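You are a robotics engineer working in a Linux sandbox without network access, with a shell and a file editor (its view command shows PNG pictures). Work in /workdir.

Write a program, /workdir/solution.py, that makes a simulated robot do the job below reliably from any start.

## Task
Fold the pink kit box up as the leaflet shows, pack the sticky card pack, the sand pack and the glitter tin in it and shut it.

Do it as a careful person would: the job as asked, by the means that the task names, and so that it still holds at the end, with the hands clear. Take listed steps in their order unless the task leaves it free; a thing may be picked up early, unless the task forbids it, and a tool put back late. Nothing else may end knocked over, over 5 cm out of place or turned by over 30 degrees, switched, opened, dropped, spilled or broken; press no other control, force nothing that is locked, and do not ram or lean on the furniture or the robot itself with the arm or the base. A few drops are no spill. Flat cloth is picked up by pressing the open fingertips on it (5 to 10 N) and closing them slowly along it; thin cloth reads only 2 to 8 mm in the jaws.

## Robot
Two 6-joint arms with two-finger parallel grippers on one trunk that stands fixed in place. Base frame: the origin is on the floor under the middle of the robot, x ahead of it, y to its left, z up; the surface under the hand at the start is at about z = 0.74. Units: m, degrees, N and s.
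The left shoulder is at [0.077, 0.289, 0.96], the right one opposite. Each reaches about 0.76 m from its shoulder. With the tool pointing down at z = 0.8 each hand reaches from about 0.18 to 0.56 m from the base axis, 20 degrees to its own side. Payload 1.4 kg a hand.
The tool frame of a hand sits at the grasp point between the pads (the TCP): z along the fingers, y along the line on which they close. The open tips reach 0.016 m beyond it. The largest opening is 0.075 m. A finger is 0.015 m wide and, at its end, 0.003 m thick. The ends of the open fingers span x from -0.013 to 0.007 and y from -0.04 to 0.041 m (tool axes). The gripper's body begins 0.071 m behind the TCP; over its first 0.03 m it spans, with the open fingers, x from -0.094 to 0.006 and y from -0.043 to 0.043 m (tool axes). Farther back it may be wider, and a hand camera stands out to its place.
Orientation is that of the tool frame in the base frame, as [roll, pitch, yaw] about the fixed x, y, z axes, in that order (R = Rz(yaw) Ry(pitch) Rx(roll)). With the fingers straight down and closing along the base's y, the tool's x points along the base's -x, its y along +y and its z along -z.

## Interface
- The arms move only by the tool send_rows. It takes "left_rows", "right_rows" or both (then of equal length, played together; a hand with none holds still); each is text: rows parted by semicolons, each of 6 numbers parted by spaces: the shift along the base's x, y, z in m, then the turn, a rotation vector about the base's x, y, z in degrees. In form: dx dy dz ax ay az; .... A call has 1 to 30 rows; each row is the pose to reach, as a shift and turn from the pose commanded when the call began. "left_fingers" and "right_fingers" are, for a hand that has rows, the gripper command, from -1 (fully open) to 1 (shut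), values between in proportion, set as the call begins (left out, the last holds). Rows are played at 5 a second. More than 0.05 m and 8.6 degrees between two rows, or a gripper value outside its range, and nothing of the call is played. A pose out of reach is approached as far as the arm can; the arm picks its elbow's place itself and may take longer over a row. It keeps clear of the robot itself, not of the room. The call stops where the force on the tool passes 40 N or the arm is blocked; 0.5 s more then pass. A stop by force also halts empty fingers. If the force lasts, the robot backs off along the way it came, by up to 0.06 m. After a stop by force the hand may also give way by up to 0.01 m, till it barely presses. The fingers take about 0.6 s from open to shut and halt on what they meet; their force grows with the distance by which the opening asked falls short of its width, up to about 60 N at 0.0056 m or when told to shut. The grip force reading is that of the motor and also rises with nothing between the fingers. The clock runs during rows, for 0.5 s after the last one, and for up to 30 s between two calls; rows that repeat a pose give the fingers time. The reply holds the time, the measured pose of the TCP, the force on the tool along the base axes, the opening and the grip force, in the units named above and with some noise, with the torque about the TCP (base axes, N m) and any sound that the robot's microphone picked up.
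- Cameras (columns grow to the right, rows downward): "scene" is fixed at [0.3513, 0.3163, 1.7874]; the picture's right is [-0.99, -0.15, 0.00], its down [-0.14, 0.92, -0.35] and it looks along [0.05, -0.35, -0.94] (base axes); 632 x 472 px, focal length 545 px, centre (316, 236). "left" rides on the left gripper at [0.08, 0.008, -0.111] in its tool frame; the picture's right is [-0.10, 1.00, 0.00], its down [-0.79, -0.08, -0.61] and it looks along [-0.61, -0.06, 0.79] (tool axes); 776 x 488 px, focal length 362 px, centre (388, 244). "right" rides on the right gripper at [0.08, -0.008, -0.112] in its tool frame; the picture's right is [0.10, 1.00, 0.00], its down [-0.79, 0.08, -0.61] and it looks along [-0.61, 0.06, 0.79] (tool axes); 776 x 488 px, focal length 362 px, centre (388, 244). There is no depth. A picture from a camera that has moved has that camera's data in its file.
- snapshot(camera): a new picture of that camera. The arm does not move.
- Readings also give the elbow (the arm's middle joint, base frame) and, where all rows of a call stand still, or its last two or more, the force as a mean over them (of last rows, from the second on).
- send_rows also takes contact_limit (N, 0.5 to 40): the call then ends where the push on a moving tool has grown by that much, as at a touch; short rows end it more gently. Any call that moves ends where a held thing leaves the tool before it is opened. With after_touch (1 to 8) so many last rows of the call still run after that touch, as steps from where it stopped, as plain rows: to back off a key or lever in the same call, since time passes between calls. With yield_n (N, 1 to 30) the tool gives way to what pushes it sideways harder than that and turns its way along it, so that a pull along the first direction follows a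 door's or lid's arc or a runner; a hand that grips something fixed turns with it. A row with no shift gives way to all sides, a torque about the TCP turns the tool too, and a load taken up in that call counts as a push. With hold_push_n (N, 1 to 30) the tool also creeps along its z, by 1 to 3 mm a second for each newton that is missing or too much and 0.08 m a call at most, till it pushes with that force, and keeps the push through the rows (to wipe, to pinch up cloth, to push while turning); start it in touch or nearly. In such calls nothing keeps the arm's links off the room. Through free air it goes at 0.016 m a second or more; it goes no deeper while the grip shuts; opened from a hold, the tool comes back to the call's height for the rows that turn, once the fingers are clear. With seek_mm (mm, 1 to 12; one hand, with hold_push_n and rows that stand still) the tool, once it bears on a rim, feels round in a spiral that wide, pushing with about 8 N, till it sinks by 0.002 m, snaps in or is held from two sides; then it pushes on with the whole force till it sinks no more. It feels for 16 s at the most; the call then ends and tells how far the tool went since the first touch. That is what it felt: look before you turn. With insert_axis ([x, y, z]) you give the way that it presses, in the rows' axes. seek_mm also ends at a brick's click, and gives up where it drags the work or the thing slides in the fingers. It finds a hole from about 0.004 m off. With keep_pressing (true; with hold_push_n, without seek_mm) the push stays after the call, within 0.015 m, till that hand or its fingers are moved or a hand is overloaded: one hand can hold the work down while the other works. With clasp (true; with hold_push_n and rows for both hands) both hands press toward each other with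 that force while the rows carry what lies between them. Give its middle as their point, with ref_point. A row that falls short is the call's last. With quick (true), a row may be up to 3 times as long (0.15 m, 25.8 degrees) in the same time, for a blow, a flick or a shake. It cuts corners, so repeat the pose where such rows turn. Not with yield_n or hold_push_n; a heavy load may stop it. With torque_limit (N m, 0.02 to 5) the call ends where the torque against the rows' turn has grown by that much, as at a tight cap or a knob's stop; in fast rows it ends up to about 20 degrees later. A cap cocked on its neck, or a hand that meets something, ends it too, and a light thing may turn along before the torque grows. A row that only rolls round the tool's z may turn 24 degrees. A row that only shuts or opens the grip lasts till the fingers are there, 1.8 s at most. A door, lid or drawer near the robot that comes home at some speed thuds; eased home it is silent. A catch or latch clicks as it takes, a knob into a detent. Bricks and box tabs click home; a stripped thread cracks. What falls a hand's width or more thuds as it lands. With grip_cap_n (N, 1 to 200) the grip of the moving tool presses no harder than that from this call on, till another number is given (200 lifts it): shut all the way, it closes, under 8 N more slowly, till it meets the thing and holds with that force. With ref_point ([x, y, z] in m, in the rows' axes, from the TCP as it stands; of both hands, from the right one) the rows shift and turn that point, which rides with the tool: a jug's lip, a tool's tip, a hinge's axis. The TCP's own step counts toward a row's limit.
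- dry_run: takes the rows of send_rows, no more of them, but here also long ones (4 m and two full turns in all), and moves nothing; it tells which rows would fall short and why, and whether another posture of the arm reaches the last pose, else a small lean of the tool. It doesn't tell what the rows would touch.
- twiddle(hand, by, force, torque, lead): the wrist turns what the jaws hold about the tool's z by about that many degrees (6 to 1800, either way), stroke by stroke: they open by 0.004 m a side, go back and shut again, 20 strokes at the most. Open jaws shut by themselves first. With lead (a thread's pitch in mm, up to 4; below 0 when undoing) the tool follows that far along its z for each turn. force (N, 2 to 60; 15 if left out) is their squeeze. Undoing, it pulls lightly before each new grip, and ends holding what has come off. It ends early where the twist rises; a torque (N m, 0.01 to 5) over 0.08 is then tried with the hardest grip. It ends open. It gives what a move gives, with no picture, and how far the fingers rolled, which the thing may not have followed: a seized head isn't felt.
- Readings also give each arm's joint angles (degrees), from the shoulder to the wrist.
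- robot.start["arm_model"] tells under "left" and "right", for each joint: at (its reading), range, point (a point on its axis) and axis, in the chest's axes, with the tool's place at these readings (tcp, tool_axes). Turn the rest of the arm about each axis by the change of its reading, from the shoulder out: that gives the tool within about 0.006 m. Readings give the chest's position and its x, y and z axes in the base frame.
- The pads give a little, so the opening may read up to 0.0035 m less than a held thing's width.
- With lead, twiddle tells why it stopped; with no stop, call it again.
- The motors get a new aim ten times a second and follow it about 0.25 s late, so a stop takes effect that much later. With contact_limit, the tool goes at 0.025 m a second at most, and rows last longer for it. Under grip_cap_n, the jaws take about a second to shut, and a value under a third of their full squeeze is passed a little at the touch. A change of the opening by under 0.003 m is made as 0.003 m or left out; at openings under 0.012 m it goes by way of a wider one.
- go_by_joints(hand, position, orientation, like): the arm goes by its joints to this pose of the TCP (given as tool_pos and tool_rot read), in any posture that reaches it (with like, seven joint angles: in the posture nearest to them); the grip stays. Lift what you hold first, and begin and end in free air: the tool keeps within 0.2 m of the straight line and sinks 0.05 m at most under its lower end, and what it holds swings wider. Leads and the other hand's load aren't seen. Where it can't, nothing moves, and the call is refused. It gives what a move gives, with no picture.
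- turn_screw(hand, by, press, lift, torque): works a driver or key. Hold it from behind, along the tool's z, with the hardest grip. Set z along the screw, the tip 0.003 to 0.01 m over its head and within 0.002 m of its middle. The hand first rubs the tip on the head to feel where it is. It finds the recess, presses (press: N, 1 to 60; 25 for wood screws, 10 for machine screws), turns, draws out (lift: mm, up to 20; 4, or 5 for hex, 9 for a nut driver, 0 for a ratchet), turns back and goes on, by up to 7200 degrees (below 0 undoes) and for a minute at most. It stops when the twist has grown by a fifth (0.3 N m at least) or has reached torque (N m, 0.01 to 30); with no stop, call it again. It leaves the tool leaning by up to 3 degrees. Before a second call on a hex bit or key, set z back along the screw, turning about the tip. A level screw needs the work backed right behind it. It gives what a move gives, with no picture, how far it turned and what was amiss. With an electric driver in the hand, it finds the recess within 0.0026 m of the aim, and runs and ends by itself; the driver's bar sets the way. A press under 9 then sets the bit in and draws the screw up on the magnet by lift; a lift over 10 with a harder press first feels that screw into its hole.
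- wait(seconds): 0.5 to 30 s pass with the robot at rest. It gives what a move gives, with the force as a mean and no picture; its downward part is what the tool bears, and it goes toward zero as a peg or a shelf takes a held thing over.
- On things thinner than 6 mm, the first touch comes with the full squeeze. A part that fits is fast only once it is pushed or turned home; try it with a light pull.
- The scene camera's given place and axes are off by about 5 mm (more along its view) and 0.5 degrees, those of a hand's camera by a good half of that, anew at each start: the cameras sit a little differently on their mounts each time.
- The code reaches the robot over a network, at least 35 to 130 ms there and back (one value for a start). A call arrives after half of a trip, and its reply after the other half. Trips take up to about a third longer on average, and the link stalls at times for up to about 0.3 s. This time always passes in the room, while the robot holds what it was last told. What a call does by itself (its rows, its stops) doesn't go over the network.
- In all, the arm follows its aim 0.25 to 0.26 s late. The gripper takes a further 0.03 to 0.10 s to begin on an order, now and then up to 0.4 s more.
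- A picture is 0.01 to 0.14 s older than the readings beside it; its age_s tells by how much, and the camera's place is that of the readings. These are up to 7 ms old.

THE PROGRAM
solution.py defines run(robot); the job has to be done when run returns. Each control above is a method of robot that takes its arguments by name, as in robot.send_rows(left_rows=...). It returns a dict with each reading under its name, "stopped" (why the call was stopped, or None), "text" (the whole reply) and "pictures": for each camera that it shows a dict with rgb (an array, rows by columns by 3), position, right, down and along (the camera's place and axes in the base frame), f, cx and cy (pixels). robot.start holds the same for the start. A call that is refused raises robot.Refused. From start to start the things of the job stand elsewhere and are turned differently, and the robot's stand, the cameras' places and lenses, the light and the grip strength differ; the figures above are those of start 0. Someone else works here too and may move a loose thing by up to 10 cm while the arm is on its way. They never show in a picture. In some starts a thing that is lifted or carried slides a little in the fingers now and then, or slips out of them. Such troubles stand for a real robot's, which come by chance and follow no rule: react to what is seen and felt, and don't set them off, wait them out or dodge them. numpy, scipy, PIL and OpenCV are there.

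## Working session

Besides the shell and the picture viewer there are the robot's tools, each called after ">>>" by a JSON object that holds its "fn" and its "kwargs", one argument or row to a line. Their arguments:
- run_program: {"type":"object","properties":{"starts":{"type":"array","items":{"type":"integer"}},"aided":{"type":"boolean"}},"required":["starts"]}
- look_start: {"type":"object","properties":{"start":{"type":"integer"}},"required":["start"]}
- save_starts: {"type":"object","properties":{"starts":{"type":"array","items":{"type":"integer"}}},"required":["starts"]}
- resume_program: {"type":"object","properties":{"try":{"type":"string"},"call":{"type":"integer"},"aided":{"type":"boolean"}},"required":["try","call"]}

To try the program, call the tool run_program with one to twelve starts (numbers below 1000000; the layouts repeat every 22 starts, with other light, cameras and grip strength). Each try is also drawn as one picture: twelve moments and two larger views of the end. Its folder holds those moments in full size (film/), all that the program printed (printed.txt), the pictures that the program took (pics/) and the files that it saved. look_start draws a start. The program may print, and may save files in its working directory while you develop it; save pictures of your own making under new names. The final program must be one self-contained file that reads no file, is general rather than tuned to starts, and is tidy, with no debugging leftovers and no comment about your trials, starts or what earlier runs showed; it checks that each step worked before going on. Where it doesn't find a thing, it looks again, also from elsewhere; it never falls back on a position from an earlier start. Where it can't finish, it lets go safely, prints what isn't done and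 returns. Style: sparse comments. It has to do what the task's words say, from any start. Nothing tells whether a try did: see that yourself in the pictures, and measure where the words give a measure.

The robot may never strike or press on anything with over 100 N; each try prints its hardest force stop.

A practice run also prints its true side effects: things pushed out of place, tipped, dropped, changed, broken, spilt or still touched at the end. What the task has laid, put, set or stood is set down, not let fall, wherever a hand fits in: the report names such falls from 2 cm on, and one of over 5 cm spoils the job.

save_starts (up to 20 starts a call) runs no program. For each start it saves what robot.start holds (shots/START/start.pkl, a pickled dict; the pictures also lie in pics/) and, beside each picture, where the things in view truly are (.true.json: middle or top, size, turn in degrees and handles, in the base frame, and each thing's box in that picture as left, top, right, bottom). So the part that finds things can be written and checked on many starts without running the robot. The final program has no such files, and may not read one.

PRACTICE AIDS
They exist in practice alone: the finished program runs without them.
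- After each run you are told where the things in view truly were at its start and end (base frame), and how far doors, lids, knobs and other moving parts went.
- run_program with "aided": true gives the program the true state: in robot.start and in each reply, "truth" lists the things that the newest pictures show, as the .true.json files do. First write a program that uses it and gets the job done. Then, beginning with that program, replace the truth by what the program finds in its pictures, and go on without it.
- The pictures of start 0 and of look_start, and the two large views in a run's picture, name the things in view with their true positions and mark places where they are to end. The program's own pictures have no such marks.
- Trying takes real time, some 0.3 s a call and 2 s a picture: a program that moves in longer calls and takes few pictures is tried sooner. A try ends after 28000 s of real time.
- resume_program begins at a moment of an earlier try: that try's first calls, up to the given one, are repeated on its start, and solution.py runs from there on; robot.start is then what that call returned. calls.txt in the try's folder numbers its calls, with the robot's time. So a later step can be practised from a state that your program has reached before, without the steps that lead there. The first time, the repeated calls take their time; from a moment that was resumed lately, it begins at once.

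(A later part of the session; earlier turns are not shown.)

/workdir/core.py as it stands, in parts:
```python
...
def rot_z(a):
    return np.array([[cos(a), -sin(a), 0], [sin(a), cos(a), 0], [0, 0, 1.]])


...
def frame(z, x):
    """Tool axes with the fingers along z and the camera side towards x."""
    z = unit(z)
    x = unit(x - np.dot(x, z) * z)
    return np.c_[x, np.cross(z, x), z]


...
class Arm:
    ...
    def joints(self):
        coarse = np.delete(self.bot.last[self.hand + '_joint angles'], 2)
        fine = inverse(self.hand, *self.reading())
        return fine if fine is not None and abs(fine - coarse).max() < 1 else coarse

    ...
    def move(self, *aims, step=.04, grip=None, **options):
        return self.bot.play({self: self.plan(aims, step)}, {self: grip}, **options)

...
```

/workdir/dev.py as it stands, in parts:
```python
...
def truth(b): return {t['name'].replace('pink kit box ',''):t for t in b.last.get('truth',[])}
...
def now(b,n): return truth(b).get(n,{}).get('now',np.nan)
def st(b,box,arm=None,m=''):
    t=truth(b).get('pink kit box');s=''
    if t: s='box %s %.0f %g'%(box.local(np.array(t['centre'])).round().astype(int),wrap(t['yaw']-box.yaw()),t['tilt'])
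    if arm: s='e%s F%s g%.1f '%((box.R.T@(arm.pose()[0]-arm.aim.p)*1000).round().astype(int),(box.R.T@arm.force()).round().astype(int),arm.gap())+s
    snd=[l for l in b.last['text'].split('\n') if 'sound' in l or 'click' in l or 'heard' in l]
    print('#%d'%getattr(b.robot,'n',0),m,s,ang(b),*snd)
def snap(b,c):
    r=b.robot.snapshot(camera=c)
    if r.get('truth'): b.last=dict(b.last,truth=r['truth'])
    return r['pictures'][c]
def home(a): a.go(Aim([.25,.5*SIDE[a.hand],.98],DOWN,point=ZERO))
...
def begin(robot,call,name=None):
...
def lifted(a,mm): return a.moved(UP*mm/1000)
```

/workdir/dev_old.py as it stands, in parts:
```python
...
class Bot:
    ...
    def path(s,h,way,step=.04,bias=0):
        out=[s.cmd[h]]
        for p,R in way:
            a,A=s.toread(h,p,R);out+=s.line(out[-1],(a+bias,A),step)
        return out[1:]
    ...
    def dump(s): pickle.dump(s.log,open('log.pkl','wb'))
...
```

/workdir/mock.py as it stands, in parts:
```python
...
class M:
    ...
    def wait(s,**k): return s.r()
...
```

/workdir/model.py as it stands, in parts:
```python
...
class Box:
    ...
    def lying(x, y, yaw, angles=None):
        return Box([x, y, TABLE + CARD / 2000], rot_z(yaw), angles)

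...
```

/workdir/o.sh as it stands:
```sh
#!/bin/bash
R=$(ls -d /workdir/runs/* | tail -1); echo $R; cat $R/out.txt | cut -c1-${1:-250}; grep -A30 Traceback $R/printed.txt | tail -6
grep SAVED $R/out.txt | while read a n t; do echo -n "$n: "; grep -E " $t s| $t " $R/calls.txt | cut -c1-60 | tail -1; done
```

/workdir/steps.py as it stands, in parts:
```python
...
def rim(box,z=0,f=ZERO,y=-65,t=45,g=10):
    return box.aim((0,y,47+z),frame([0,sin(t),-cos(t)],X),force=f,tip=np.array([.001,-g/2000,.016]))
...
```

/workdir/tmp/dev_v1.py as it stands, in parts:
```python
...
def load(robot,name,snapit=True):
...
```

```bash
cd /workdir; ./o.sh 170
```

```text
/workdir/runs/059_start1
#281 press e[ 2  2 -3] F[  0   2 -17] g9.9 box [1 0 0] 0 0 fw=91 iw=101 lfe=90 llw=86 ls=89 l=8 lf=69 rfe=90 rlw=84 rs=89 wt=78
#285 stop e[-3  0 -1] F[ 1 -1 -2] g65.8 box [1 0 0] 0 0 bw=91 fw=91 iw=101 lbe=93 lfe=90 llw=86 l=48 lf=69 rbe=94 rfe=90 wt=78
#286 free e[-1  0 -1] F[0 0 0] g9.2 box [ 1 -1  0] 0 0 bw=91 fw=90 iw=101 lbe=93 lfe=90 llw=86 l=48 lf=69 rbe=94 rfe=90 wt=78
#290 vee e[ 1  0 -1] F[-1 -1  4] g42.1 box [ 2 -3  0] 0 0 bw=91 fw=90 iw=101 lbe=93 lfe=90 llw=87 l=65 lf=69 rbe=94 rfe=90 wt=78
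#291 (157, 8) e[ 1  2 -1] F[-1  0 -4] g42.1 box [1 1 0] 0 0 bw=91 fw=90 iw=101 lbe=93 lfe=90 llw=87 l=66 lf=69 rbe=94 rfe=90 wt=78
#291    H e[-1  0 -2] F[0 0 3] g65.8 box [1 1 0] 0 0 bw=91 fw=90 iw=101 lbe=93 lfe=90 llw=87 l=66 lf=69 rbe=94 rfe=90 wt=78
#292 (157, 2) e[ 1  3 -1] F[-1  2 -3] g42.3 box [0 1 1] 0 0 bw=90 fw=90 iw=101 lbe=92 lfe=90 llw=87 l=66 lf=96 rbe=94 rfe=90 wt=78
#292    H e[-1  0 -1] F[ 0 -2  3] g66.0 box [0 1 1] 0 0 bw=90 fw=90 iw=101 lbe=92 lfe=90 llw=87 l=66 lf=96 rbe=94 rfe=90 wt=78
#293 (157, -4) e[ 4  2 -2] F[-3  3  6] g42.3 box [1 1 0] 1 0 bw=90 fw=90 iw=101 lbe=92 lfe=90 llw=87 l=66 lf=109 rbe=94 rlw=87 wt=78
#293    H e[-1  0 -1] F[ 0 -3  2] g66.0 box [1 1 0] 1 0 bw=90 fw=90 iw=101 lbe=92 lfe=90 llw=87 l=66 lf=109 rbe=94 rlw=87 wt=78
#294 (162, -5) e[ 3  1 -2] F[-2  3  4] g42.3 box [1 1 0] 1 0 bw=90 fw=90 iw=101 lbe=92 lfe=90 llw=87 l=72 lf=110 rbe=94 rfe=90 wt=78
#294    H e[-1  0  0] F[ 0 -3  1] g66.0 box [1 1 0] 1 0 bw=90 fw=90 iw=101 lbe=92 lfe=90 llw=87 l=72 lf=110 rbe=94 rfe=90 wt=78
#295 (167, -5) e[ 4  2 -1] F[-2  3  0] g42.3 box [1 1 0] 1 0 bw=90 fw=90 iw=101 lbe=92 lfe=90 llw=87 l=76 lf=110 rbe=94 rfe=90 wt=78
#295    H e[-1 -1 -1] F[ 0 -3  1] g66.0 box [1 1 0] 1 0 bw=90 fw=90 iw=101 lbe=92 lfe=90 llw=87 l=76 lf=110 rbe=94 rfe=90 wt=78
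#296 out e[ 0  3 -2] F[ 0 -2  0] g42.1 box [ 1 -8  0] 1 0 bw=91 fw=90 iw=101 lbe=92 lfe=90 llw=87 l=76 lf=98 rbe=94 rfe=90 wt=78
#298 down e[-2  2  4] F[  0   0 -18] g41.6 box [-1 -9  1] 0 0 bw=88 fw=90 iw=90 lbe=91 lfe=90 llw=87 l=88 lf=90 rbe=91 rfe=90 wt=90
#300 off e[-3  1  0] F[ 1  0 -3] g42.1 box [-1 -9  1] 0 0 bw=87 fw=89 iw=90 lbe=89 lfe=90 llw=87 l=88 lf=90 rbe=89 rfe=90 wt=89
#301 end e[1 0 0] F[ 0  0 -1] g65.8 box [-1 -9  1] 0 0 bw=87 fw=89 iw=90 lbe=89 lfe=90 llw=87 l=88 lf=90 rbe=89 rfe=90 wt=89
```

```bash
cd /workdir; cat > solution.py <<'E'
import sys
sys.path.insert(0,'/workdir')
from steps import *
def run(robot):
    b,L,R=begin(robot,301);box=Box.lying(.4225,-.017,180)
    P=lambda z,f:box.aim((0,-42,47+z),frame([0,sin(12),-cos(12)],X),force=-UP*f)
    L.move(P(50,0),grip=0);L.move(P(12,0));L.move(P(0,6),P(0,14),step=.004);wait(b,3);st(b,box,L,'down');print(now(b,'lid'),now(b,'back wall'))
    L.move(P(0,0),P(50,0),step=.015);st(b,box,L,'off');print(now(b,'lid'),now(b,'back wall'))
    for i in range(3): wait(b,20);print(now(b,'lid'),now(b,'back wall'))
    home(L);R.move(lifted(R.aim,80));home(R);snap(b,'scene');st(b,box,L,'end');print(truth(b)['lid'],truth(b)['pink kit box'])
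E
python3 mock.py
```

```text
MOCK ['left'] [  7. 146. 108. 180.] [10]
mock ok
```

>>> {"fn": "resume_program", "kwargs": {
  "try": "059_start1",
  "call": 301,
  "aided": true
}}

```text
start 1: the program crashed; ended at 552 s after 12 calls; force stops 0; side effects: none; picture: runs/060_start1/film.png
truly, at the start (base frame, m): pink kit box middle [0.416, -0.038, 0.741], turned -92.0 degrees; sticky card pack middle [0.37, -0.352, 0.748], turned 7.0 degrees; pink kit box inside top [0.417, -0.038, 0.743], turned -92.0 degrees; sand pack middle [0.609, 0.262, 0.749], turned 132.0 degrees; glitter tin middle [0.383, 0.231, 0.749], turned -76.0 degrees; pink kit box right front ear middle [0.319, -0.134, 0.741], turned to -0.0 degrees (shut 90.0, open 0.0); pink kit box right side middle [0.413, -0.137, 0.741], turned to -0.0 degrees (shut 90.0, open 0.0); pink kit box front wall middle [0.324, -0.035, 0.741], turned to -0.0 degrees (shut 90.0, open 0.0); pink kit box right back ear middle [0.504, -0.139, 0.741], turned to 0.0 degrees (shut 90.0, open 0.0); pink kit box wall top middle [0.298, -0.035, 0.741], turned to -0.0 degrees (shut 90.0, open 0.0); pink kit box left front ear middle [0.324, 0.064, 0.741], turned to -0.0 degrees (shut 90.0, open 0.0); pink kit box inner wall middle [0.273, -0.034, 0.741], turned to 0.0 degrees (shut 90.0, open 0.0); pink kit box left side middle [0.419, 0.061, 0.741], turned to -0.0 degrees (shut 90.0, open 0.0); pink kit box back wall middle [0.507, -0.04, 0.741], turned to -0.0 degrees (shut 90.0, open 0.0); pink kit box right lid wing middle [0.594, -0.132, 0.741], turned to 0.0 degrees (shut 90.0, open 0.0); pink kit box left back ear middle [0.51, 0.058, 0.741], turned to 0.0 degrees (shut 90.0, open 0.0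)
truly, at the end (base frame, m): pink kit box middle [0.423, -0.017, 0.742], turned -180.0 degrees; sticky card pack middle [0.37, -0.352, 0.748], turned 7.0 degrees; pink kit box inside top [0.423, -0.019, 0.743], turned -180.0 degrees; sand pack middle [0.609, 0.262, 0.749], turned 132.0 degrees; glitter tin middle [0.383, 0.231, 0.749], turned -76.0 degrees
truly, parts that move: pink kit box right front ear turns from 90 (shut) to 0 (open) degrees: -0 at the start, -0 to 90.2 on the way, 89.6 at the end; pink kit box right side turns from 90 (shut) to 0 (open) degrees: -0 at the start, -0 to 89.7 on the way, 89.7 at the end; pink kit box front wall turns from 90 (shut) to 0 (open) degrees: -0 at the start, -0 to 90.6 on the way, 89.3 at the end; pink kit box right back ear turns from 90 (shut) to 0 (open) degrees: 0 at the start, 0 to 94.4 on the way, 91.5 at the end; pink kit box wall top turns from 90 (shut) to 0 (open) degrees: -0 at the start, -0 to 90.5 on the way, 89 at the end; pink kit box left front ear turns from 90 (shut) to 0 (open) degrees: -0 at the start, -0 to 90.2 on the way, 89.6 at the end; pink kit box inner wall turns from 90 (shut) to 0 (open) degrees: 0 at the start, 0 to 101.1 on the way, 90.1 at the end; pink kit box left side turns from 90 (shut) to 0 (open) degrees: -0 at the start, -0 to 89.7 on the way, 89.7 at the end
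Traceback (most recent call last):
  File "solution.py", line 10, in run
    home(L);R.move(lifted(R.aim,80));home(R);snap(b,'scene');st(b,box,L,'end');print(truth(b)['lid'],truth(b)['pink kit box'])
                                                                                     ~~~~~~~~^^^^^^^
KeyError: 'lid'
```

```bash
cd /workdir; ./o.sh 1200
```

```text
/workdir/runs/060_start1
#305 down e[ 1 -1 -7] F[-1 -2 -5] g0.0 box [-1  0  0] 0 0 fw=89 iw=90 lfe=90 llw=88 ls=90 l=94 lf=86 rfe=90 rlw=88 rs=90 wt=89
94.1 nan
#306 off e[ 0  0 -1] F[0 0 2] g0.0 box [-1  0  1] 0 0 bw=89 fw=89 iw=90 lbe=92 lfe=90 llw=88 l=94 lf=86 rbe=92 rfe=90 wt=89
94.1 88.9
94.1 88.9
94.1 88.9
94.1 88.9
#313 end e[3 2 0] F[-2 -1  8] g0.0 box [-1  0  1] 0 0 
  File "solution.py", line 10, in run
    home(L);R.move(lifted(R.aim,80));home(R);snap(b,'scene');st(b,box,L,'end');print(truth(b)['lid'],truth(b)['pink kit box'])
                                                                                     ~~~~~~~~^^^^^^^
KeyError: 'lid'
```

```bash
cd /workdir; ls runs/060_start1/pics | tail -3; python3 -c "
import cv2,glob
f=sorted(glob.glob('runs/060_start1/pics/*scene.png'))[-1];x=cv2.imread(f);cv2.imwrite('tmp/a.png',cv2.resize(x,None,fx=1.6,fy=1.6,interpolation=cv2.INTER_CUBIC))"
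```

```text
373_scene.json
373_scene.png
```

View /workdir/tmp/a.png

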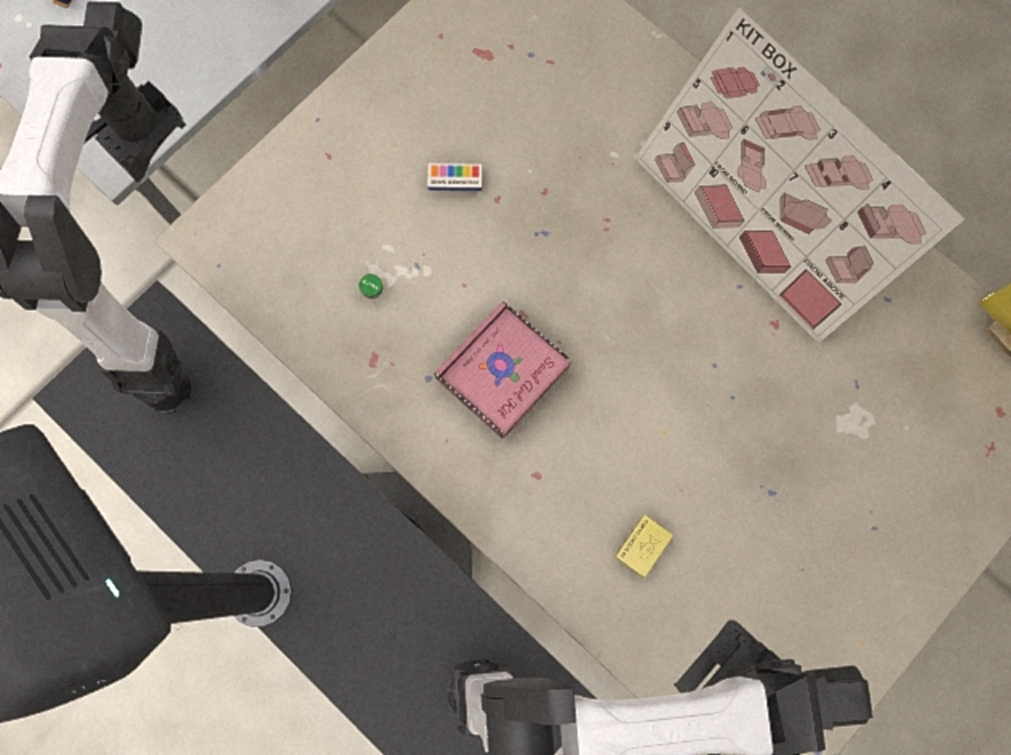

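```bash
cd /workdir; ls runs/060_start1/pics | wc -l; ls runs/060_start1/pics | head; ls runs/059_start1/ ; ls runs/059_start1/pics | head -20; tail -5 runs/059_start1/calls.txt | cut -c1-200; du -sh runs; df -h . | tail -1; ls shots/0/pics
```

```text
2
373_scene.json
373_scene.png
calls.txt
film
film.png
out.txt
printed.txt
solution.py
297 456.3 s send_rows
298 459.9 s wait
299 461.1 s send_rows
300 463.2 s send_rows
301 473.8 s wait
423M	runs
/dev/vda        252G  2.0G   80G   3% /
000_left.json
000_left.png
000_left.true.json
000_right.json
000_right.png
000_right.true.json
000_scene.json
000_scene.png
000_scene.true.jsonls: cannot access 'runs/059_start1/pics': No such file or directory
```

```bash
cd /workdir; cat > solution.py <<'E'
import sys
sys.path.insert(0,'/workdir')
from steps import *
def run(robot):
    b,L,R=begin(robot,275);box=Box.lying(.42175,-.02625,180);log=[]
    def shot(c):
        p=snap(b,c);log.append(dict(cam=c,pic=p,q={h:a.joints() for h,a in b.arms.items()},err={h:a.error for h,a in b.arms.items()},truth=b.last['truth'],gap={h:a.gap() for h,a in b.arms.items()}))
    shot('scene');shot('left');shot('right')
    L.go(rim(box,60),grip=75);shot('left');home(R);shot('scene')
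    L.go(Aim([.40,.05,.90],rot_z(-30)@DOWN));shot('left')
    home(L);shot('scene')
    R.go(Aim([.38,-.22,.93],rot_z(40)@DOWN),grip=75);shot('right')
    pickle.dump(log,open('log.pkl','wb'))
E
python3 mock.py
```

```text
Traceback (most recent call last):
  File "/workdir/mock.py", line 24, in <module>
    runpy.run_path('/workdir/solution.py')['run'](M());print('mock ok',file=sys.stderr)
    ~~~~~~~~~~~~~~~~~~~~~~~~~~~~~~~~~~~~~~~~~~~~~^^^^^
  File "/workdir/solution.py", line 10, in run
    L.go(Aim([.40,.05,.90],rot_z(-30)@DOWN));shot('left')
    ~~~~^^^^^^^^^^^^^^^^^^^^^^^^^^^^^^^^^^^^
  File "/workdir/core.py", line 256, in go
    start, q = self.wanted, self.solve(aim)
                            ~~~~~~~~~~^^^^^
  File "/workdir/core.py", line 218, in solve
    raise Failed('a pose is out of reach %s' % q)
core.Failed: a pose is out of reach [33.78 52.49 42.97 88.09 88.13  7.67]
```

>>> {"fn": "resume_program", "kwargs": {
  "try": "056_start1",
  "call": 275,
  "aided": true
}}

```text
start 1: the program crashed; ended at 431 s after 7 calls; force stops 0; side effects: none; picture: runs/061_start1/film.png
truly, at the start (base frame, m): pink kit box middle [0.416, -0.038, 0.741], turned -92.0 degrees; sticky card pack middle [0.37, -0.352, 0.748], turned 7.0 degrees; pink kit box inside top [0.417, -0.038, 0.743], turned -92.0 degrees; sand pack middle [0.609, 0.262, 0.749], turned 132.0 degrees; glitter tin middle [0.383, 0.231, 0.749], turned -76.0 degrees; pink kit box right front ear middle [0.319, -0.134, 0.741], turned to -0.0 degrees (shut 90.0, open 0.0); pink kit box right side middle [0.413, -0.137, 0.741], turned to -0.0 degrees (shut 90.0, open 0.0); pink kit box front wall middle [0.324, -0.035, 0.741], turned to -0.0 degrees (shut 90.0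, open 0.0); pink kit box right back ear middle [0.504, -0.139, 0.741], turned to 0.0 degrees (shut 90.0, open 0.0); pink kit box wall top middle [0.298, -0.035, 0.741], turned to -0.0 degrees (shut 90.0, open 0.0); pink kit box left front ear middle [0.324, 0.064, 0.741], turned to -0.0 degrees (shut 90.0, open 0.0); pink kit box inner wall middle [0.273, -0.034, 0.741], turned to 0.0 degrees (shut 90.0, open 0.0); pink kit box left side middle [0.419, 0.061, 0.741], turned to -0.0 degrees (shut 90.0, open 0.0); pink kit box back wall middle [0.507, -0.04, 0.741], turned to -0.0 degrees (shut 90.0, open 0.0); pink kit box right lid wing middle [0.594, -0.132, 0.741], turned to 0.0 degrees (shut 90.0, open 0.0); pink kit box left back ear middle [0.51, 0.058, 0.741], turned to 0.0 degrees (shut 90.0, open 0.0)
truly, at the end (base frame, m): pink kit box middle [0.422, -0.026, 0.741], turned 180.0 degrees; sticky card pack middle [0.37, -0.352, 0.748], turned 7.0 degrees; pink kit box inside top [0.422, -0.028, 0.743], turned 180.0 degrees; sand pack middle [0.609, 0.262, 0.749], turned 132.0 degrees; glitter tin middle [0.383, 0.231, 0.749], turned -76.0 degrees; pink kit box wall top middle [0.422, 0.04, 0.787], turned to 77.8 degrees (shut 90.0, open 0.0); pink kit box inner wall middle [0.422, 0.036, 0.766], turned to 101.1 degrees (shut 90.0, open 0.0); pink kit box front wall middle [0.422, 0.043, 0.764], turned to 89.5 degrees (shut 90.0, open 0.0); pink kit box left front ear middle [0.47, 0.039, 0.765], turned to 89.6 degrees (shut 90.0, open 0.0); pink kit box left side middle [0.499, -0.027, 0.764], turned to 88.7 degrees (shut 90.0, open 0.0); pink kit box right side middle [0.344, -0.026, 0.764], turned to 88.7 degrees (shut 90.0, open 0.0); pink kit box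 left back ear middle [0.473, -0.092, 0.764], turned to 91.5 degrees (shut 90.0, open 0.0); pink kit box right back ear middle [0.37, -0.09, 0.764], turned to 94.4 degrees (shut 90.0, open 0.0); pink kit box back wall middle [0.421, -0.112, 0.757], turned to 42.1 degrees (shut 90.0, open 0.0); pink kit box left lid wing middle [0.494, -0.159, 0.834], turned to 85.5 degrees (shut 90.0, open 0.0); pink kit box lid middle [0.421, -0.17, 0.821], turned to 8.0 degrees (shut 90.0, open 0.0)
truly, parts that move: pink kit box right front ear turns from 90 (shut) to 0 (open) degrees: -0 at the start, -0 to 89.6 on the way, 89.6 at the end; pink kit box right side turns from 90 (shut) to 0 (open) degrees: -0 at the start, -0 to 88.7 on the way, 88.7 at the end; pink kit box front wall turns from 90 (shut) to 0 (open) degrees: -0 at the start, -0 to 89.5 on the way, 89.5 at the end; pink kit box right back ear turns from 90 (shut) to 0 (open) degrees: 0 at the start, 0 to 94.4 on the way, 94.4 at the end; pink kit box wall top turns from 90 (shut) to 0 (open) degrees: -0 at the start, -0 to 77.8 on the way, 77.8 at the end; pink kit box left front ear turns from 90 (shut) to 0 (open) degrees: -0 at the start, -0 to 89.6 on the way, 89.6 at the end; pink kit box inner wall turns from 90 (shut) to 0 (open) degrees: 0 at the start, 0 to 101.1 on the way, 101.1 at the end; pink kit box left side turns from 90 (shut) to 0 (open) degrees: -0 at the start, -0 to 88.7 on the way, 88.7 at the end
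Traceback (most recent call last):
  File "solution.py", line 10, in run
    L.go(Aim([.40,.05,.90],rot_z(-30)@DOWN));shot('left')
    ~~~~^^^^^^^^^^^^^^^^^^^^^^^^^^^^^^^^^^^^
  File "/workdir/core.py", line 256, in go
    start, q = self.wanted, self.solve(aim)
                            ~~~~~~~~~~^^^^^
  File "/workdir/core.py", line 218, in solve
    raise Failed('a pose is out of reach %s' % q)
core.Failed: a pose is out of reach [33.78 52.49 42.97 88.09 88.13  7.67]
```

```bash
cd /workdir; python3 -c "
import cv2,pickle,numpy as np,glob
L=pickle.load(open(sorted(glob.glob('runs/*'))[-1]+'/log.pkl','rb'))
I=[cv2.resize(L[i]['pic']['rgb'][...,::-1],(776,488)) for i in (3,5,7,1)]
cv2.imwrite('tmp/a.png',np.vstack([np.hstack(I[:2]),np.hstack(I[2:])]))"
```

```text
Traceback (most recent call last):
  File "<string>", line 3, in <module>
    L=pickle.load(open(sorted(glob.glob('runs/*'))[-1]+'/log.pkl','rb'))
                  ~~~~^^^^^^^^^^^^^^^^^^^^^^^^^^^^^^^^^^^^^^^^^^^^^^^^^
FileNotFoundError: [Errno 2] No such file or directory: 'runs/061_start1/log.pkl'
```

View /workdir/tmp/a.png

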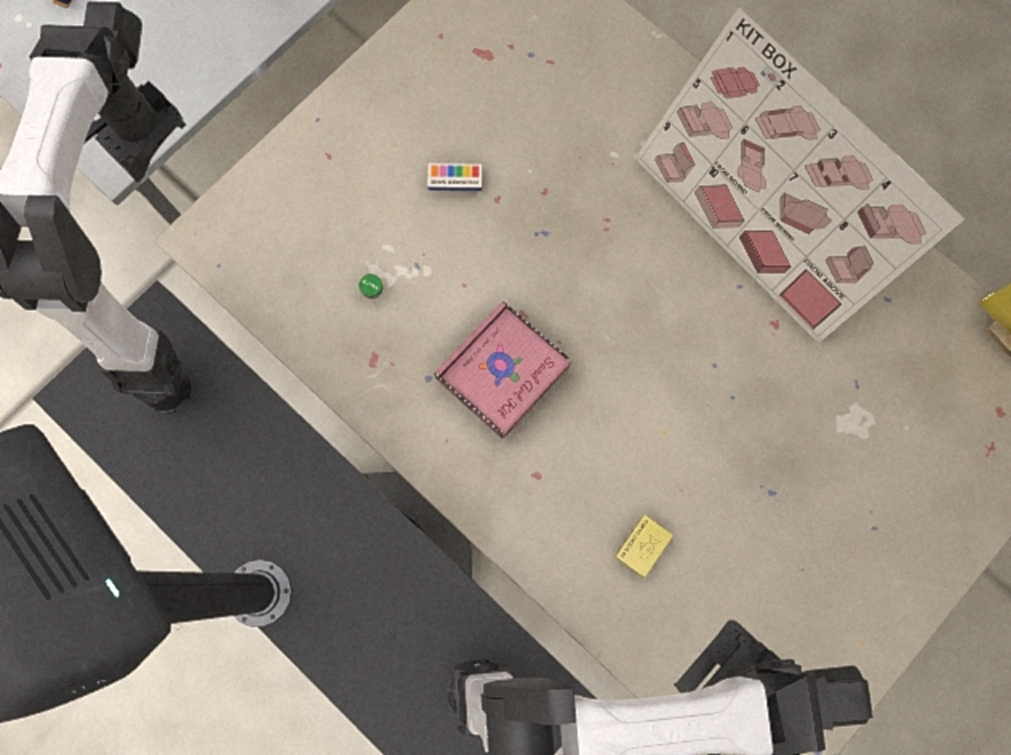

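```bash
cd /workdir; ls runs/061_start1/pics; python3 -c "
import cv2,pickle,numpy as np,glob
F=sorted(glob.glob('runs/061_start1/pics/*.png'))
I=[cv2.imread(f) for f in F if 'scene' not in f][:3]+[cv2.resize(cv2.imread(F[-1])[150:394,130:518],(776,488),interpolation=cv2.INTER_CUBIC)]
cv2.imwrite('tmp/a.png',np.vstack([np.hstack(I[:2]),np.hstack(I[2:])]))"
```

```text
331_scene.json
331_scene.png
332_left.json
332_left.png
333_right.json
333_right.png
335_left.json
335_left.png
337_scene.json
337_scene.png
```

View /workdir/tmp/a.png

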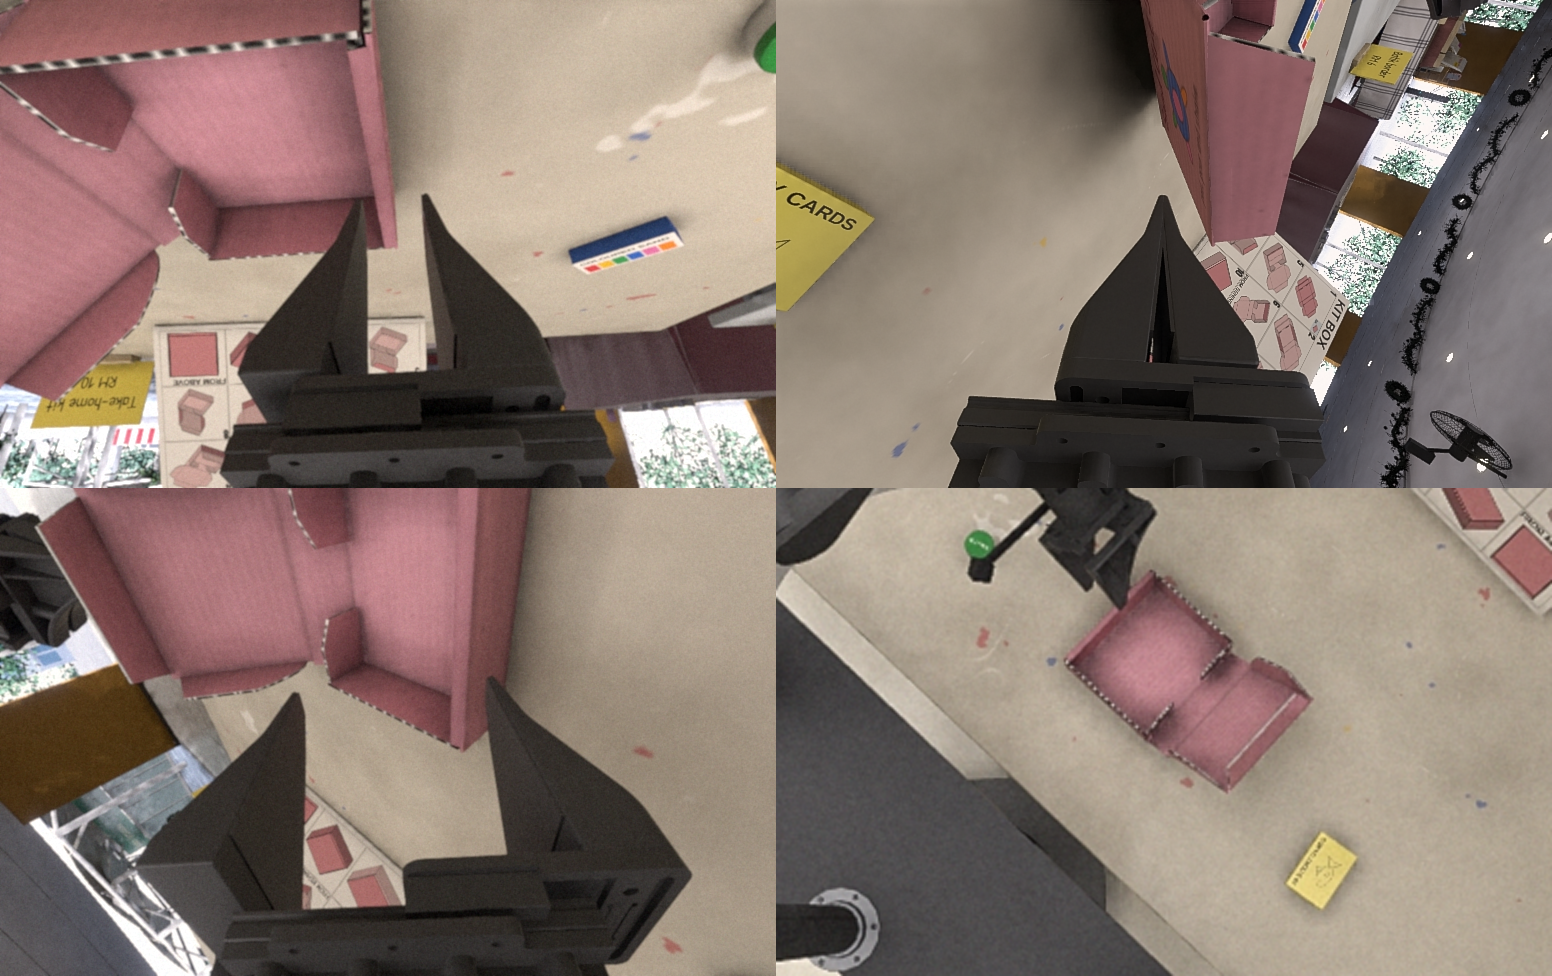

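```bash
cd /workdir; for r in 033 034 035 040 041 053 056; do echo "== $r"; tail -n +4 runs/${r}_start1/solution.py; done; for r in 033 034 035 040; do echo "== $r"; cut -c1-150 runs/${r}_start1/out.txt; done
```

```text
== 033
def run(robot):
    b,L,R=begin(robot,35,'s0');snap(b,'scene');box=truebox(b)
    hold(b,box,R,(93,0),(1,0),tilt=30,press=17);st(b,box,R,'hold')
    lever(b,box,L,R,-1,peak=26)
    first_side(b,box,L,R,-1)
    box=carry(b,box,L,Box.lying(.43,.055,-120),lambda bx:on_side(bx,-1,88));overfold(b,box,L,-1,88);release(b,box,L);box=truebox(b)
    a=on_side(box,1,33,y=5,lean=22,r=24);g=26
    low=Aim(box.at((76.5+27,5,3)),a.R,tip=pad(np.sign(-a.R[2,1]),g)) if 0 else Aim(box.at((76.5+27,5,3)),a.R,point=pad(np.sign(-a.R[2,1]),g))
    out=low.moved(box.R@X*.03)
    L.move(lifted(out,90),grip=g);L.move(lifted(out,4));L.settle();L.move(low,step=.01);st(b,box,L,'low');L.move(a,grip=0,step=.005);L.grip(0);st(b,box,L,'grip')
    overfold(b,box,L,1,33)
    L.move(on_side(box,1,88,lean=25))
    box=carry(b,box,L,Box.lying(.40,-.0,180),lambda bx:on_side(bx,1,88,lean=25));release(b,box,L);box=truebox(b)
    take(b,box,L,on_side(box,-1,88,y=-45,lean=30),go=False);L.move(on_side(box,-1,88,y=-45,lean=30,force=-UP*8))
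    R.go(lifted(ear_push(box,1,1,0),70))
    ear(b,box,R,-1,1);ear(b,box,R,1,1)
    L.move(L.aim.moved());release(b,box,L);L.move(lifted(ear_push(box,-1,-1,0),70));box=truebox(b)
    take(b,box,R,on_side(box,1,88,y=45,lean=-30),go=False);R.move(on_side(box,1,88,y=45,lean=-30,force=-UP*8))
    ear(b,box,L,1,-1,155);ear(b,box,L,-1,-1,158)
== 034
def run(robot):
    b,L,R=begin(robot,67);box=truebox(b)
    a=on_side(box,1,36,y=5,lean=27,r=24);g=26
    low=Aim(box.at((76.5+27,5,3)),a.R,point=pad(np.sign(-a.R[2,1]),g))
    out=low.moved(box.R@X*.028)
    L.move(lifted(out,60),grip=g);L.move(lifted(out,4));L.settle();L.move(low,step=.01);st(b,box,L,'low');L.move(a,grip=0,step=.005);L.grip(0);st(b,box,L,'grip')
    overfold(b,box,L,1,36,y=5,lean=27)
    box=carry(b,box,L,Box.lying(.40,-.0,180),lambda bx:on_side(bx,1,88,y=5,lean=27));release(b,box,L);box=truebox(b)
    take(b,box,L,on_side(box,-1,88,y=-45,lean=30),go=False);L.move(on_side(box,-1,88,y=-45,lean=30,force=-UP*8))
    R.go(lifted(ear_push(box,1,1,0),70))
    ear(b,box,R,-1,1);ear(b,box,R,1,1)
    L.move(L.aim.moved());release(b,box,L);L.move(lifted(ear_push(box,-1,-1,0),70));box=truebox(b)
    take(b,box,R,on_side(box,1,88,y=45,lean=-30),go=False);R.move(on_side(box,1,88,y=45,lean=-30,force=-UP*8))
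    ear(b,box,L,1,-1,155);ear(b,box,L,-1,-1,158)
== 035
def run(robot):
    b,L,R=begin(robot,93);box=truebox(b)
    letgo(b,box,L);box=truebox(b);holdside(b,box,L,1,-40,30);ear(b,box,R,1,1,160)
    letgo(b,box,L);L.move(lifted(ear_push(box,-1,-1,0),70));box=truebox(b)
    holdside(b,box,R,-1,30,-30);ear(b,box,L,-1,-1,156);letgo(b,box,R);box=truebox(b)
    holdside(b,box,R,1,30,-30);ear(b,box,L,1,-1,156)
    front_up(b,box,L,R)
== 040
def run(robot):
    b,L,R=begin(robot,147);box=truebox(b)
    for phi in np.arange(0,166,15):
        a,g=rolling(box,phi,1);L.move(a,grip=g,step=.006)
    st(b,box,L,'165')
    a,g=rolling(box,180,1);L.move(a.moved(force=-UP*3),step=.006,grip=0,grip_cap_n=40);L.grip(0);st(b,box,L,'pinch %s'%b.last['left_gripper_force'])
    L.grip(0,grip_cap_n=20);st(b,box,L,'less %s'%b.last['left_gripper_force'])
    for f in (10,18,24,30):
        L.move(a.moved(force=-UP*f),a.moved(force=-UP*f));st(b,box,L,f)
    L.move(a.moved(force=-UP*3));L.grip(30,grip_cap_n=200);st(b,box,L,'opened');L.move(lifted(L.aim,50));st(b,box,L,'up')
    Rr=frame(-UP,X);P=lambda z,f=0:box.aim((0,-64.5,z),Rr,force=-UP*f)
    L.move(P(60),grip=0);L.settle();L.move(P(46),step=.004);st(b,box,L,'touch')
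    for f in (5,10,15,20,25): L.move(P(46,f),P(46,f));st(b,box,L,f)
    L.move(P(46),P(90));st(b,box,L,'off')
== 041
def run(robot):
    b,L,R=begin(robot,179);box=truebox(b)
    take(b,box,L,on_front(box),go=False);letgo(b,box,R);R.move(lifted(R.aim,40).moved(np.array([0,-.08,0])))
    prebend(b,box,L);release(b,box,L,30);home(L);snap(b,'scene');box=truebox(b)
    pose=lambda bx:on_side(bx,-1,89,y=30,lean=-30)
    take(b,box,R,pose(box),go=False);box=carry(b,box,R,Box.lying(.575,-.06,120,box.angles),pose);release(b,box,R);home(R);snap(b,'scene');box=truebox(b);print(box.centre,box.yaw())
    flapfold(b,box,R,'left lid wing',135,-12,28);home(R);snap(b,'scene');box=truebox(b)
    flapfold(b,box,R,'right lid wing',135,12,-12);home(R);snap(b,'scene');box=truebox(b);st(b,box,R)
== 053
def run(robot):
    b,L,R=begin(robot,252);box=Box.lying(.42,-.02,180,{'back wall':34,'lid':2})
    if 'truth' in robot.start and robot.start['time']>0:
        p=np.array(b.last['right_tool_pos'])+[0,0,.01];Rr=R.reading()[1];resync(b,R);R.resume();R.command=(p,Rr)
    L.move(L.aim.moved(force=-UP*6))
    tuckfold(b,box,R,135);box=box.bent({'back wall':25,'lid':1})
    flatten(b,box,L,R)
    shut(b,box,L,R,26)
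== 056
def run(robot):
    b,L,R=begin(robot,254);box=Box.lying(.42,-.02,180,{'back wall':34,'lid':2})
    tuckfold(b,box,R,122,low=20);box=box.bent({'back wall':30,'lid':1})
    again_up(b,box,L,R);L.move(L.aim.moved(),grip=24);L.move(back(L.aim,60));wait(b,.5)
    if 'pink kit box' in truth(b) and b.last['time']>0: box=truebox(b);print(box.centre*1000,box.yaw())
    shut(b,box.bent({'back wall':47,'lid':5}),L,R)
== 033
#42 hold e[-1 -3  0] F[  0   1 -19] g75.0 box [0 0 1] 0 0 
#48 z -2.2 touch [-119.4   -0.9   -2. ] e[-6 -1  0] F[2 1 2] g75.0 box [0 0 1] 0 0 
#51 peak e[-2 -1 -2] F[8 1 0] g75.0 box [ 7  0 31] 0 24 bw=6 ls=5 rs=23
#52 off e[-1 -3 -1] F[1 2 7] g75.0 box [0 0 5] 0 4 rlw=2 rs=4
#53 under e[-5 -2 -1] F[2 1 0] g75.0 box [1 0 7] 0 5 rs=5
#54 33 e[-3  1 -4] F[0 0 4] g75.0 box [11  0 39] 0 30 bw=8 ls=4 rs=29
#56 grip e[ -2 -21  -2] F[ 4  7 -3] g2.1 box [ 9 -7 42] 4 33 bw=8 ls=13 rlw=4 rs=32
#58 free e[ 4 -7  4] F[-1  2 -2] g2.1 box [17 10 51] 6 31 ls=13 rfe=2 rs=19
#59 down e[16  7  6] F[-3 -1 -4] g2.3 box [16 18 11] 2 7 fw=4 lfe=-4 ls=83 rfe=3 rs=15 wt=2
#62 carried e[ 6 -1  0] F[-2  2 -6] g2.1 box [8 8 5] 2 4 fw=4 lfe=-4 ls=86 rfe=3 rs=15 wt=2
#64 peak e[ 3  0 -1] F[-3  1 -3] g2.3 box [5 2 1] -2 0 lbe=-28 lfe=-28 ls=148 rs=14
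#67 released e[ 0  4 -1] F[ 0 -2  4] g25.1 box [-2  3  1] 0 0 lbe=-11 lfe=-11 ls=84 rs=14
== 034
#70 low e[-1 -2  0] F[1 1 1] g25.1 box [-9  3  1] 0 0 lfe=-11 ls=84 rs=14
#72 grip e[-4  0  6] F[ 1  1 -1] g2.1 box [-13   5   1] 0 0 lfe=-11 ls=84 rs=34
#74 peak e[-3  8  4] F[ 1 -3 -5] g2.3 box [ 4 14  0] -1 0 lbe=-11 lfe=-11 ls=84 rbe=-28 rfe=-28 rs=148
#78 carried e[-14  11   8] F[ 3 -3 -2] g2.1 box [-18  13   1] 1 0 lbe=-11 lfe=-11 ls=84 rbe=-11 rfe=-11 rs=85
#80 released e[-1  5  1] F[ 0 -5  8] g25.1 box [-10  10   1] 2 0 lbe=-11 lfe=-11 ls=84 rbe=-11 rfe=-11 rs=79
#85 taken e[ 1  1 -2] F[-1 -1  1] g2.1 box [-1  1  0] 0 0 lbe=-11 lfe=-11 ls=88 rbe=-11 rfe=-11 rs=79
#90 90 e[ 1  2 -2] F[0 0 2] g0.0 box [0 0 1] 0 0 lbe=83 lfe=-11 ls=88 rbe=-11 rs=79
#92 162 e[ 2  1 -1] F[0 0 1] g0.0 box [0 0 1] 0 0 lbe=162 lfe=-11 ls=88 rbe=-11 rs=79
#93 ear done e[-4  0  0] F[1 0 0] g0.0 box [0 0 1] 0 0 lbe=92 lfe=-11 ls=88 rbe=-11 rs=79
#96 90 e[-1  1 -1] F[ 0 -1 -1] g0.0 box [0 0 1] 0 0 lbe=92 lfe=-11 ls=88 rbe=86 rs=86
#98 162 e[-1  1 -1] F[1 1 3] g0.0 box [0 0 1] 0 0 lbe=92 lfe=-11 ls=88 rbe=155 rfe=-11 rs=74
#99 ear done e[-6 -3  0] F[3 4 5] g0.0 box [0 0 1] 0 0 lbe=92 lfe=-11 ls=88 rbe=88 rs=74
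#102 released e[-5  1  1] F[ 1  1 -5] g25.1 box [0 0 1] 0 0 lbe=92 lfe=-11 ls=85 rbe=88 rs=74
#108 taken e[-17 -13  10] F[  2  -1 -13] g1.8 box [-21 -17   1] 0 0 lbe=92 lfe=-11 ls=84 rbe=88 rs=83
#112 90 e[ 23 -18  -7] F[ -6  11 -10] g0.0 box [-23 -16   0] -1 0 lbe=92 lfe=-11 rbe=88 rfe=3 rs=84
STOP stopped in row 4 (left hand): the force on the tool passed its limit at 42 N (the readings are from after the stop); the commanded pose is now th
#114 155 e[0 0 0] F[0 0 1] g0.0 box [-25 -13   0] -2 0 lbe=92 ls=84 rbe=88 rfe=2 rs=83
#115 ear done e[-4  6  2] F[ 1 -3  1] g0.0 box [-29 -15   1] -2 0 lbe=92 ls=84 rbe=88 rfe=2 rs=82
#118 90 e[-2  0  0] F[ 0  1 -2] g0.0 box [-29 -15   1] -1 0 lbe=92 lfe=-11 ls=84 rbe=88 rfe=2 rs=82
#120 158 e[-1 -2  0] F[0 1 0] g0.0 box [-28 -15   1] -1 0 lbe=92 lfe=-11 ls=84 rbe=88 rfe=2 rs=82
#121 ear done e[-7  1  2] F[ 2  0 -1] g0.0 box [-28 -16   1] -1 0 lbe=92 lfe=-11 ls=84 rbe=88 rfe=2 rs=82
== 035
#96 released e[-5  2 -1] F[ 1 -1 -3] g25.1 box [0 0 1] 0 0 lbe=92 lfe=-11 ls=85 rbe=-11 rs=79
#101 taken e[-3  1  1] F[ 0  2 -6] g2.1 box [-4 -1  1] 1 0 lbe=92 ls=84 rbe=-11 rfe=-11 rs=88
#105 90 e[ 2  3 -2] F[0 0 2] g0.0 box [-4 -1  1] 1 0 lbe=92 ls=84 rbe=82 rfe=-11 rs=87
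#107 160 e[-2  2 -1] F[ 1 -1  0] g0.0 box [-4 -1  1] 1 0 lbe=92 ls=84 rbe=167 rfe=-11 rs=87
#108 ear done e[-7 -1 -1] F[ 2 -2 -3] g0.0 box [-4 -1  1] 1 0 lbe=92 ls=84 rbe=95 rfe=-11 rs=87
#111 released e[-4  6  2] F[ 1 -4  4] g25.1 box [-4 -1  1] 1 0 lbe=92 ls=84 rbe=95 rfe=-11 rs=84
#117 taken e[-1  0 -1] F[0 0 0] g2.1 box [-2  0  1] 0 0 lbe=92 lfe=-11 ls=89 rbe=95 rs=84
#121 90 e[ 0 -1 -2] F[ 0  1 -2] g0.0 box [-2  0  1] 0 0 lbe=92 lfe=90 ls=89 rbe=95 rfe=-11 rs=84
#123 156 e[ 2 -1  0] F[-1  1 -2] g0.0 box [-2  1  0] 0 0 lbe=92 lfe=154 ls=89 rbe=95 rfe=-11 rs=84
#124 ear done e[-4  0  0] F[1 0 1] g0.0 box [-2  1  0] 0 0 lbe=92 lfe=88 ls=89 rbe=95 rfe=-11
#127 released e[-4 -2 -3] F[2 3 8] g25.1 box [-4  0  1] 0 0 lbe=92 lfe=88 ls=85 rbe=95 rfe=-11 rs=84
#132 taken e[-1  0 -1] F[1 0 2] g2.1 box [-1 -1  1] 0 0 lbe=92 lfe=88 ls=85 rbe=94 rfe=-11 rs=87
#136 90 e[ 2 -3 -1] F[-1  3 -3] g0.0 box [-1  0  0] 0 0 lbe=92 lfe=88 ls=85 rbe=94 rfe=89 rs=87
#138 156 e[-4 -5  0] F[ 1  4 -4] g0.0 box [-1  1  0] 0 0 lbe=92 lfe=88 ls=85 rbe=94 rfe=147 rs=87
#139 ear done e[-4  1  1] F[1 0 0] g0.0 box [-1  1  1] 0 0 lbe=92 lfe=88 ls=85 rbe=94 rfe=84 rs=87
#141 lifted e[-6  0  0] F[ 1 -2 -4] g2.1 box [-4  0 25] 0 13 lbe=92 lfe=88 rbe=94 rfe=84 rs=74
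#145 under e[ 6 -2 -1] F[-3  4 -2] g0.0 box [-1  4 23] -1 13 lbe=92 lfe=88 rbe=94 rfe=84 rs=74
#146 lowered e[ 0  3 -2] F[ 0 -1 -8] g2.1 box [-1  4  1] -1 0 fw=8 iw=3 lbe=92 lfe=88 ls=85 rbe=94 rfe=84 rs=88 wt=4
#147 front up e[1 2 2] F[ 0  1 -1] g0.0 box [-1  4  0] -1 0 fw=82 iw=6 lbe=92 lfe=88 ls=84 rbe=94 rfe=89 rs=88 wt=8
== 040
#159 165 e[1 2 3] F[ 0  1 -7] g16.3 box [0 1 1] 0 0 fw=90 iw=77 lbe=92 lfe=90 ls=89 rbe=94 rfe=91 rs=89 wt=85
#161 pinch 33.4 e[-1  1  3] F[ 0  0 -7] g8.7 box [0 1 0] 0 0 fw=90 iw=107 lbe=92 lfe=90 ls=88 rbe=94 rfe=90 rs=88 wt=73
#162 less 18.2 e[-1  0  3] F[ 0  0 -4] g9.0 box [0 1 0] 0 0 fw=90 iw=107 lbe=92 lfe=90 ls=88 rbe=94 rfe=90 rs=88 wt=73
#163 10 e[-1 -1  3] F[  1   1 -13] g9.0 box [0 1 0] 0 0 fw=90 iw=107 lbe=92 lfe=90 ls=88 rbe=94 rfe=90 rs=88 wt=73
#164 18 e[ 0 -1  3] F[  1   1 -22] g9.0 box [0 1 0] 0 0 fw=90 iw=107 lbe=92 lfe=90 ls=88 rbe=94 rfe=90 rs=88 wt=74
#165 24 e[ 1 -1  1] F[  0   0 -25] g9.2 box [0 1 0] 0 0 fw=90 iw=103 lbe=92 lfe=90 ls=89 rbe=94 rfe=90 rs=88 wt=77
#166 30 e[ 1 -1 -5] F[ -2   0 -15] g9.2 box [0 1 0] 0 0 fw=90 iw=100 lbe=92 lfe=90 ls=89 rbe=94 rfe=90 rs=88 wt=80
#168 opened e[-3 -2 -3] F[0 0 2] g30.1 box [0 0 1] 0 1 fw=90 iw=99 lbe=92 lfe=90 ls=89 rbe=94 rfe=90 rs=88 wt=80
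#169 up e[-4 -2 -2] F[0 1 7] g30.1 box [0 0 1] 0 1 fw=90 iw=99 lbe=92 lfe=90 ls=89 rbe=94 rfe=90 rs=88 wt=80
#173 touch e[1 0 2] F[ 0  1 -3] g0.0 box [0 0 1] 0 1 fw=90 iw=99 lbe=92 lfe=90 ls=89 rbe=94 rfe=90 rs=88 wt=80
#174 5 e[1 0 0] F[-1  0  0] g0.0 box [0 0 0] 0 0 fw=90 iw=99 lbe=92 lfe=90 ls=89 rbe=94 rfe=90 rs=88 wt=80
#175 10 e[1 0 1] F[  0   0 -14] g0.0 box [0 0 0] 0 0 fw=90 iw=99 lbe=92 lfe=90 ls=89 rbe=94 rfe=90 rs=88 wt=80
#176 15 e[2 0 0] F[ -1   0 -13] g0.0 box [0 0 0] 0 0 fw=90 iw=99 lbe=92 lfe=90 ls=89 rbe=94 rfe=90 rs=88 wt=80
#177 20 e[2 0 0] F[ -1   0 -20] g0.0 box [0 0 0] 0 0 fw=90 iw=99 lbe=92 lfe=90 ls=89 rbe=94 rfe=90 rs=88 wt=80
#178 25 e[ 3 -1  0] F[  0   0 -25] g0.0 box [0 0 0] 0 0 fw=90 iw=99 lbe=92 lfe=90 ls=89 rbe=94 rfe=90 rs=88 wt=80
#179 off e[-2  3 -2] F[ 0 -1  3] g0.0 box [0 0 1] 0 1 fw=89 iw=99 lbe=92 lfe=90 ls=89 rbe=94 rfe=90 rs=88 wt=80
```

```bash
cd /workdir; cat > tmp/it.py <<'E'
import pickle,json,cv2,numpy as np
def ortho(p,c,z,yaw,half=(60,45),k=3):
    C=np.c_[p['right'],p['down'],p['along']];u,v=np.meshgrid(np.arange(-half[0]*k,half[0]*k)/k/1000,-np.arange(-half[1]*k,half[1]*k)/k/1000)
    a=np.radians(yaw);P=np.stack([c[0]+u*np.cos(a)-v*np.sin(a),c[1]+u*np.sin(a)+v*np.cos(a),u*0+z],-1);q=(P-p['position'])@C
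    return cv2.remap(p['rgb'],(q[...,0]/q[...,2]*p['f']+p['cx']-.5).astype('f4'),(q[...,1]/q[...,2]*p['f']+p['cy']-.5).astype('f4'),cv2.INTER_CUBIC)
rows={n:[] for n in('sand pack','glitter tin','sticky card pack')}
for s in range(22):
    S=pickle.load(open('shots/%d/start.pkl'%s,'rb'))
    for c in('left','right','scene'):
        for t in json.load(open('shots/%d/pics/000_%s.true.json'%(s,c)))['things']:
            if t['name'] in rows: rows[t['name']].append((c=='scene',s,ortho(S['pictures'][c],t['centre'],.758,t['yaw'],(65,50),2)))
out=[]
for n,L in rows.items():
    L.sort(key=lambda v:v[:2]);print(n,[(int(a),s) for a,s,_ in L]);I=[v[2] for v in L];I=I[:6]+I[-6:];out+=[np.hstack(I[:6]),np.hstack(I[6:])]
cv2.imwrite('tmp/a.png',np.vstack(out)[...,::-1])
E
python3 tmp/it.py
```

```text
sand pack [(0, 0), (0, 0), (0, 1), (0, 1), (0, 2), (0, 2), (0, 3), (0, 3), (0, 4), (0, 4), (0, 5), (0, 5), (0, 6), (0, 6), (0, 7), (0, 7), (0, 8), (0, 8), (0, 9), (0, 9), (0, 10), (0, 10), (0, 11), (0, 11), (0, 12), (0, 12), (0, 13), (0, 13), (0, 14), (0, 14), (0, 15), (0, 15), (0, 16), (0, 16), (0, 17), (0, 17), (0, 18), (0, 18), (0, 19), (0, 19), (0, 20), (0, 20), (0, 21), (0, 21), (1, 0), (1, 1), (1, 2), (1, 3), (1, 4), (1, 5), (1, 6), (1, 7), (1, 8), (1, 9), (1, 10), (1, 11), (1, 12), (1, 13), (1, 14), (1, 15), (1, 16), (1, 17), (1, 18), (1, 19), (1, 20), (1, 21)]
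glitter tin [(0, 0), (0, 0), (0, 1), (0, 1), (0, 2), (0, 2), (0, 3), (0, 3), (0, 4), (0, 4), (0, 5), (0, 5), (0, 6), (0, 6), (0, 7), (0, 7), (0, 8), (0, 8), (0, 9), (0, 9), (0, 10), (0, 10), (0, 11), (0, 11), (0, 12), (0, 12), (0, 13), (0, 13), (0, 14), (0, 14), (0, 15), (0, 15), (0, 16), (0, 16), (0, 17), (0, 17), (0, 18), (0, 18), (0, 19), (0, 19), (0, 20), (0, 20), (0, 21), (0, 21), (1, 0), (1, 1), (1, 2), (1, 3), (1, 4), (1, 5), (1, 6), (1, 7), (1, 8), (1, 9), (1, 10), (1, 11), (1, 12), (1, 13), (1, 14), (1, 15), (1, 16), (1, 17), (1, 18), (1, 19), (1, 20), (1, 21)]
sticky card pack [(0, 0), (0, 0), (0, 1), (0, 1), (0, 2), (0, 2), (0, 3), (0, 3), (0, 4), (0, 4), (0, 5), (0, 5), (0, 6), (0, 6), (0, 7), (0, 7), (0, 8), (0, 8), (0, 9), (0, 9), (0, 10), (0, 10), (0, 11), (0, 11), (0, 12), (0, 12), (0, 13), (0, 13), (0, 14), (0, 14), (0, 15), (0, 15), (0, 16), (0, 16), (0, 17), (0, 17), (0, 18), (0, 18), (0, 19), (0, 19), (0, 20), (0, 20), (0, 21), (0, 21), (1, 0), (1, 1), (1, 2), (1, 3), (1, 4), (1, 5), (1, 6), (1, 7), (1, 8), (1, 9), (1, 10), (1, 11), (1, 12), (1, 13), (1, 14), (1, 15), (1, 16), (1, 17), (1, 18), (1, 19), (1, 20), (1, 21)]
```

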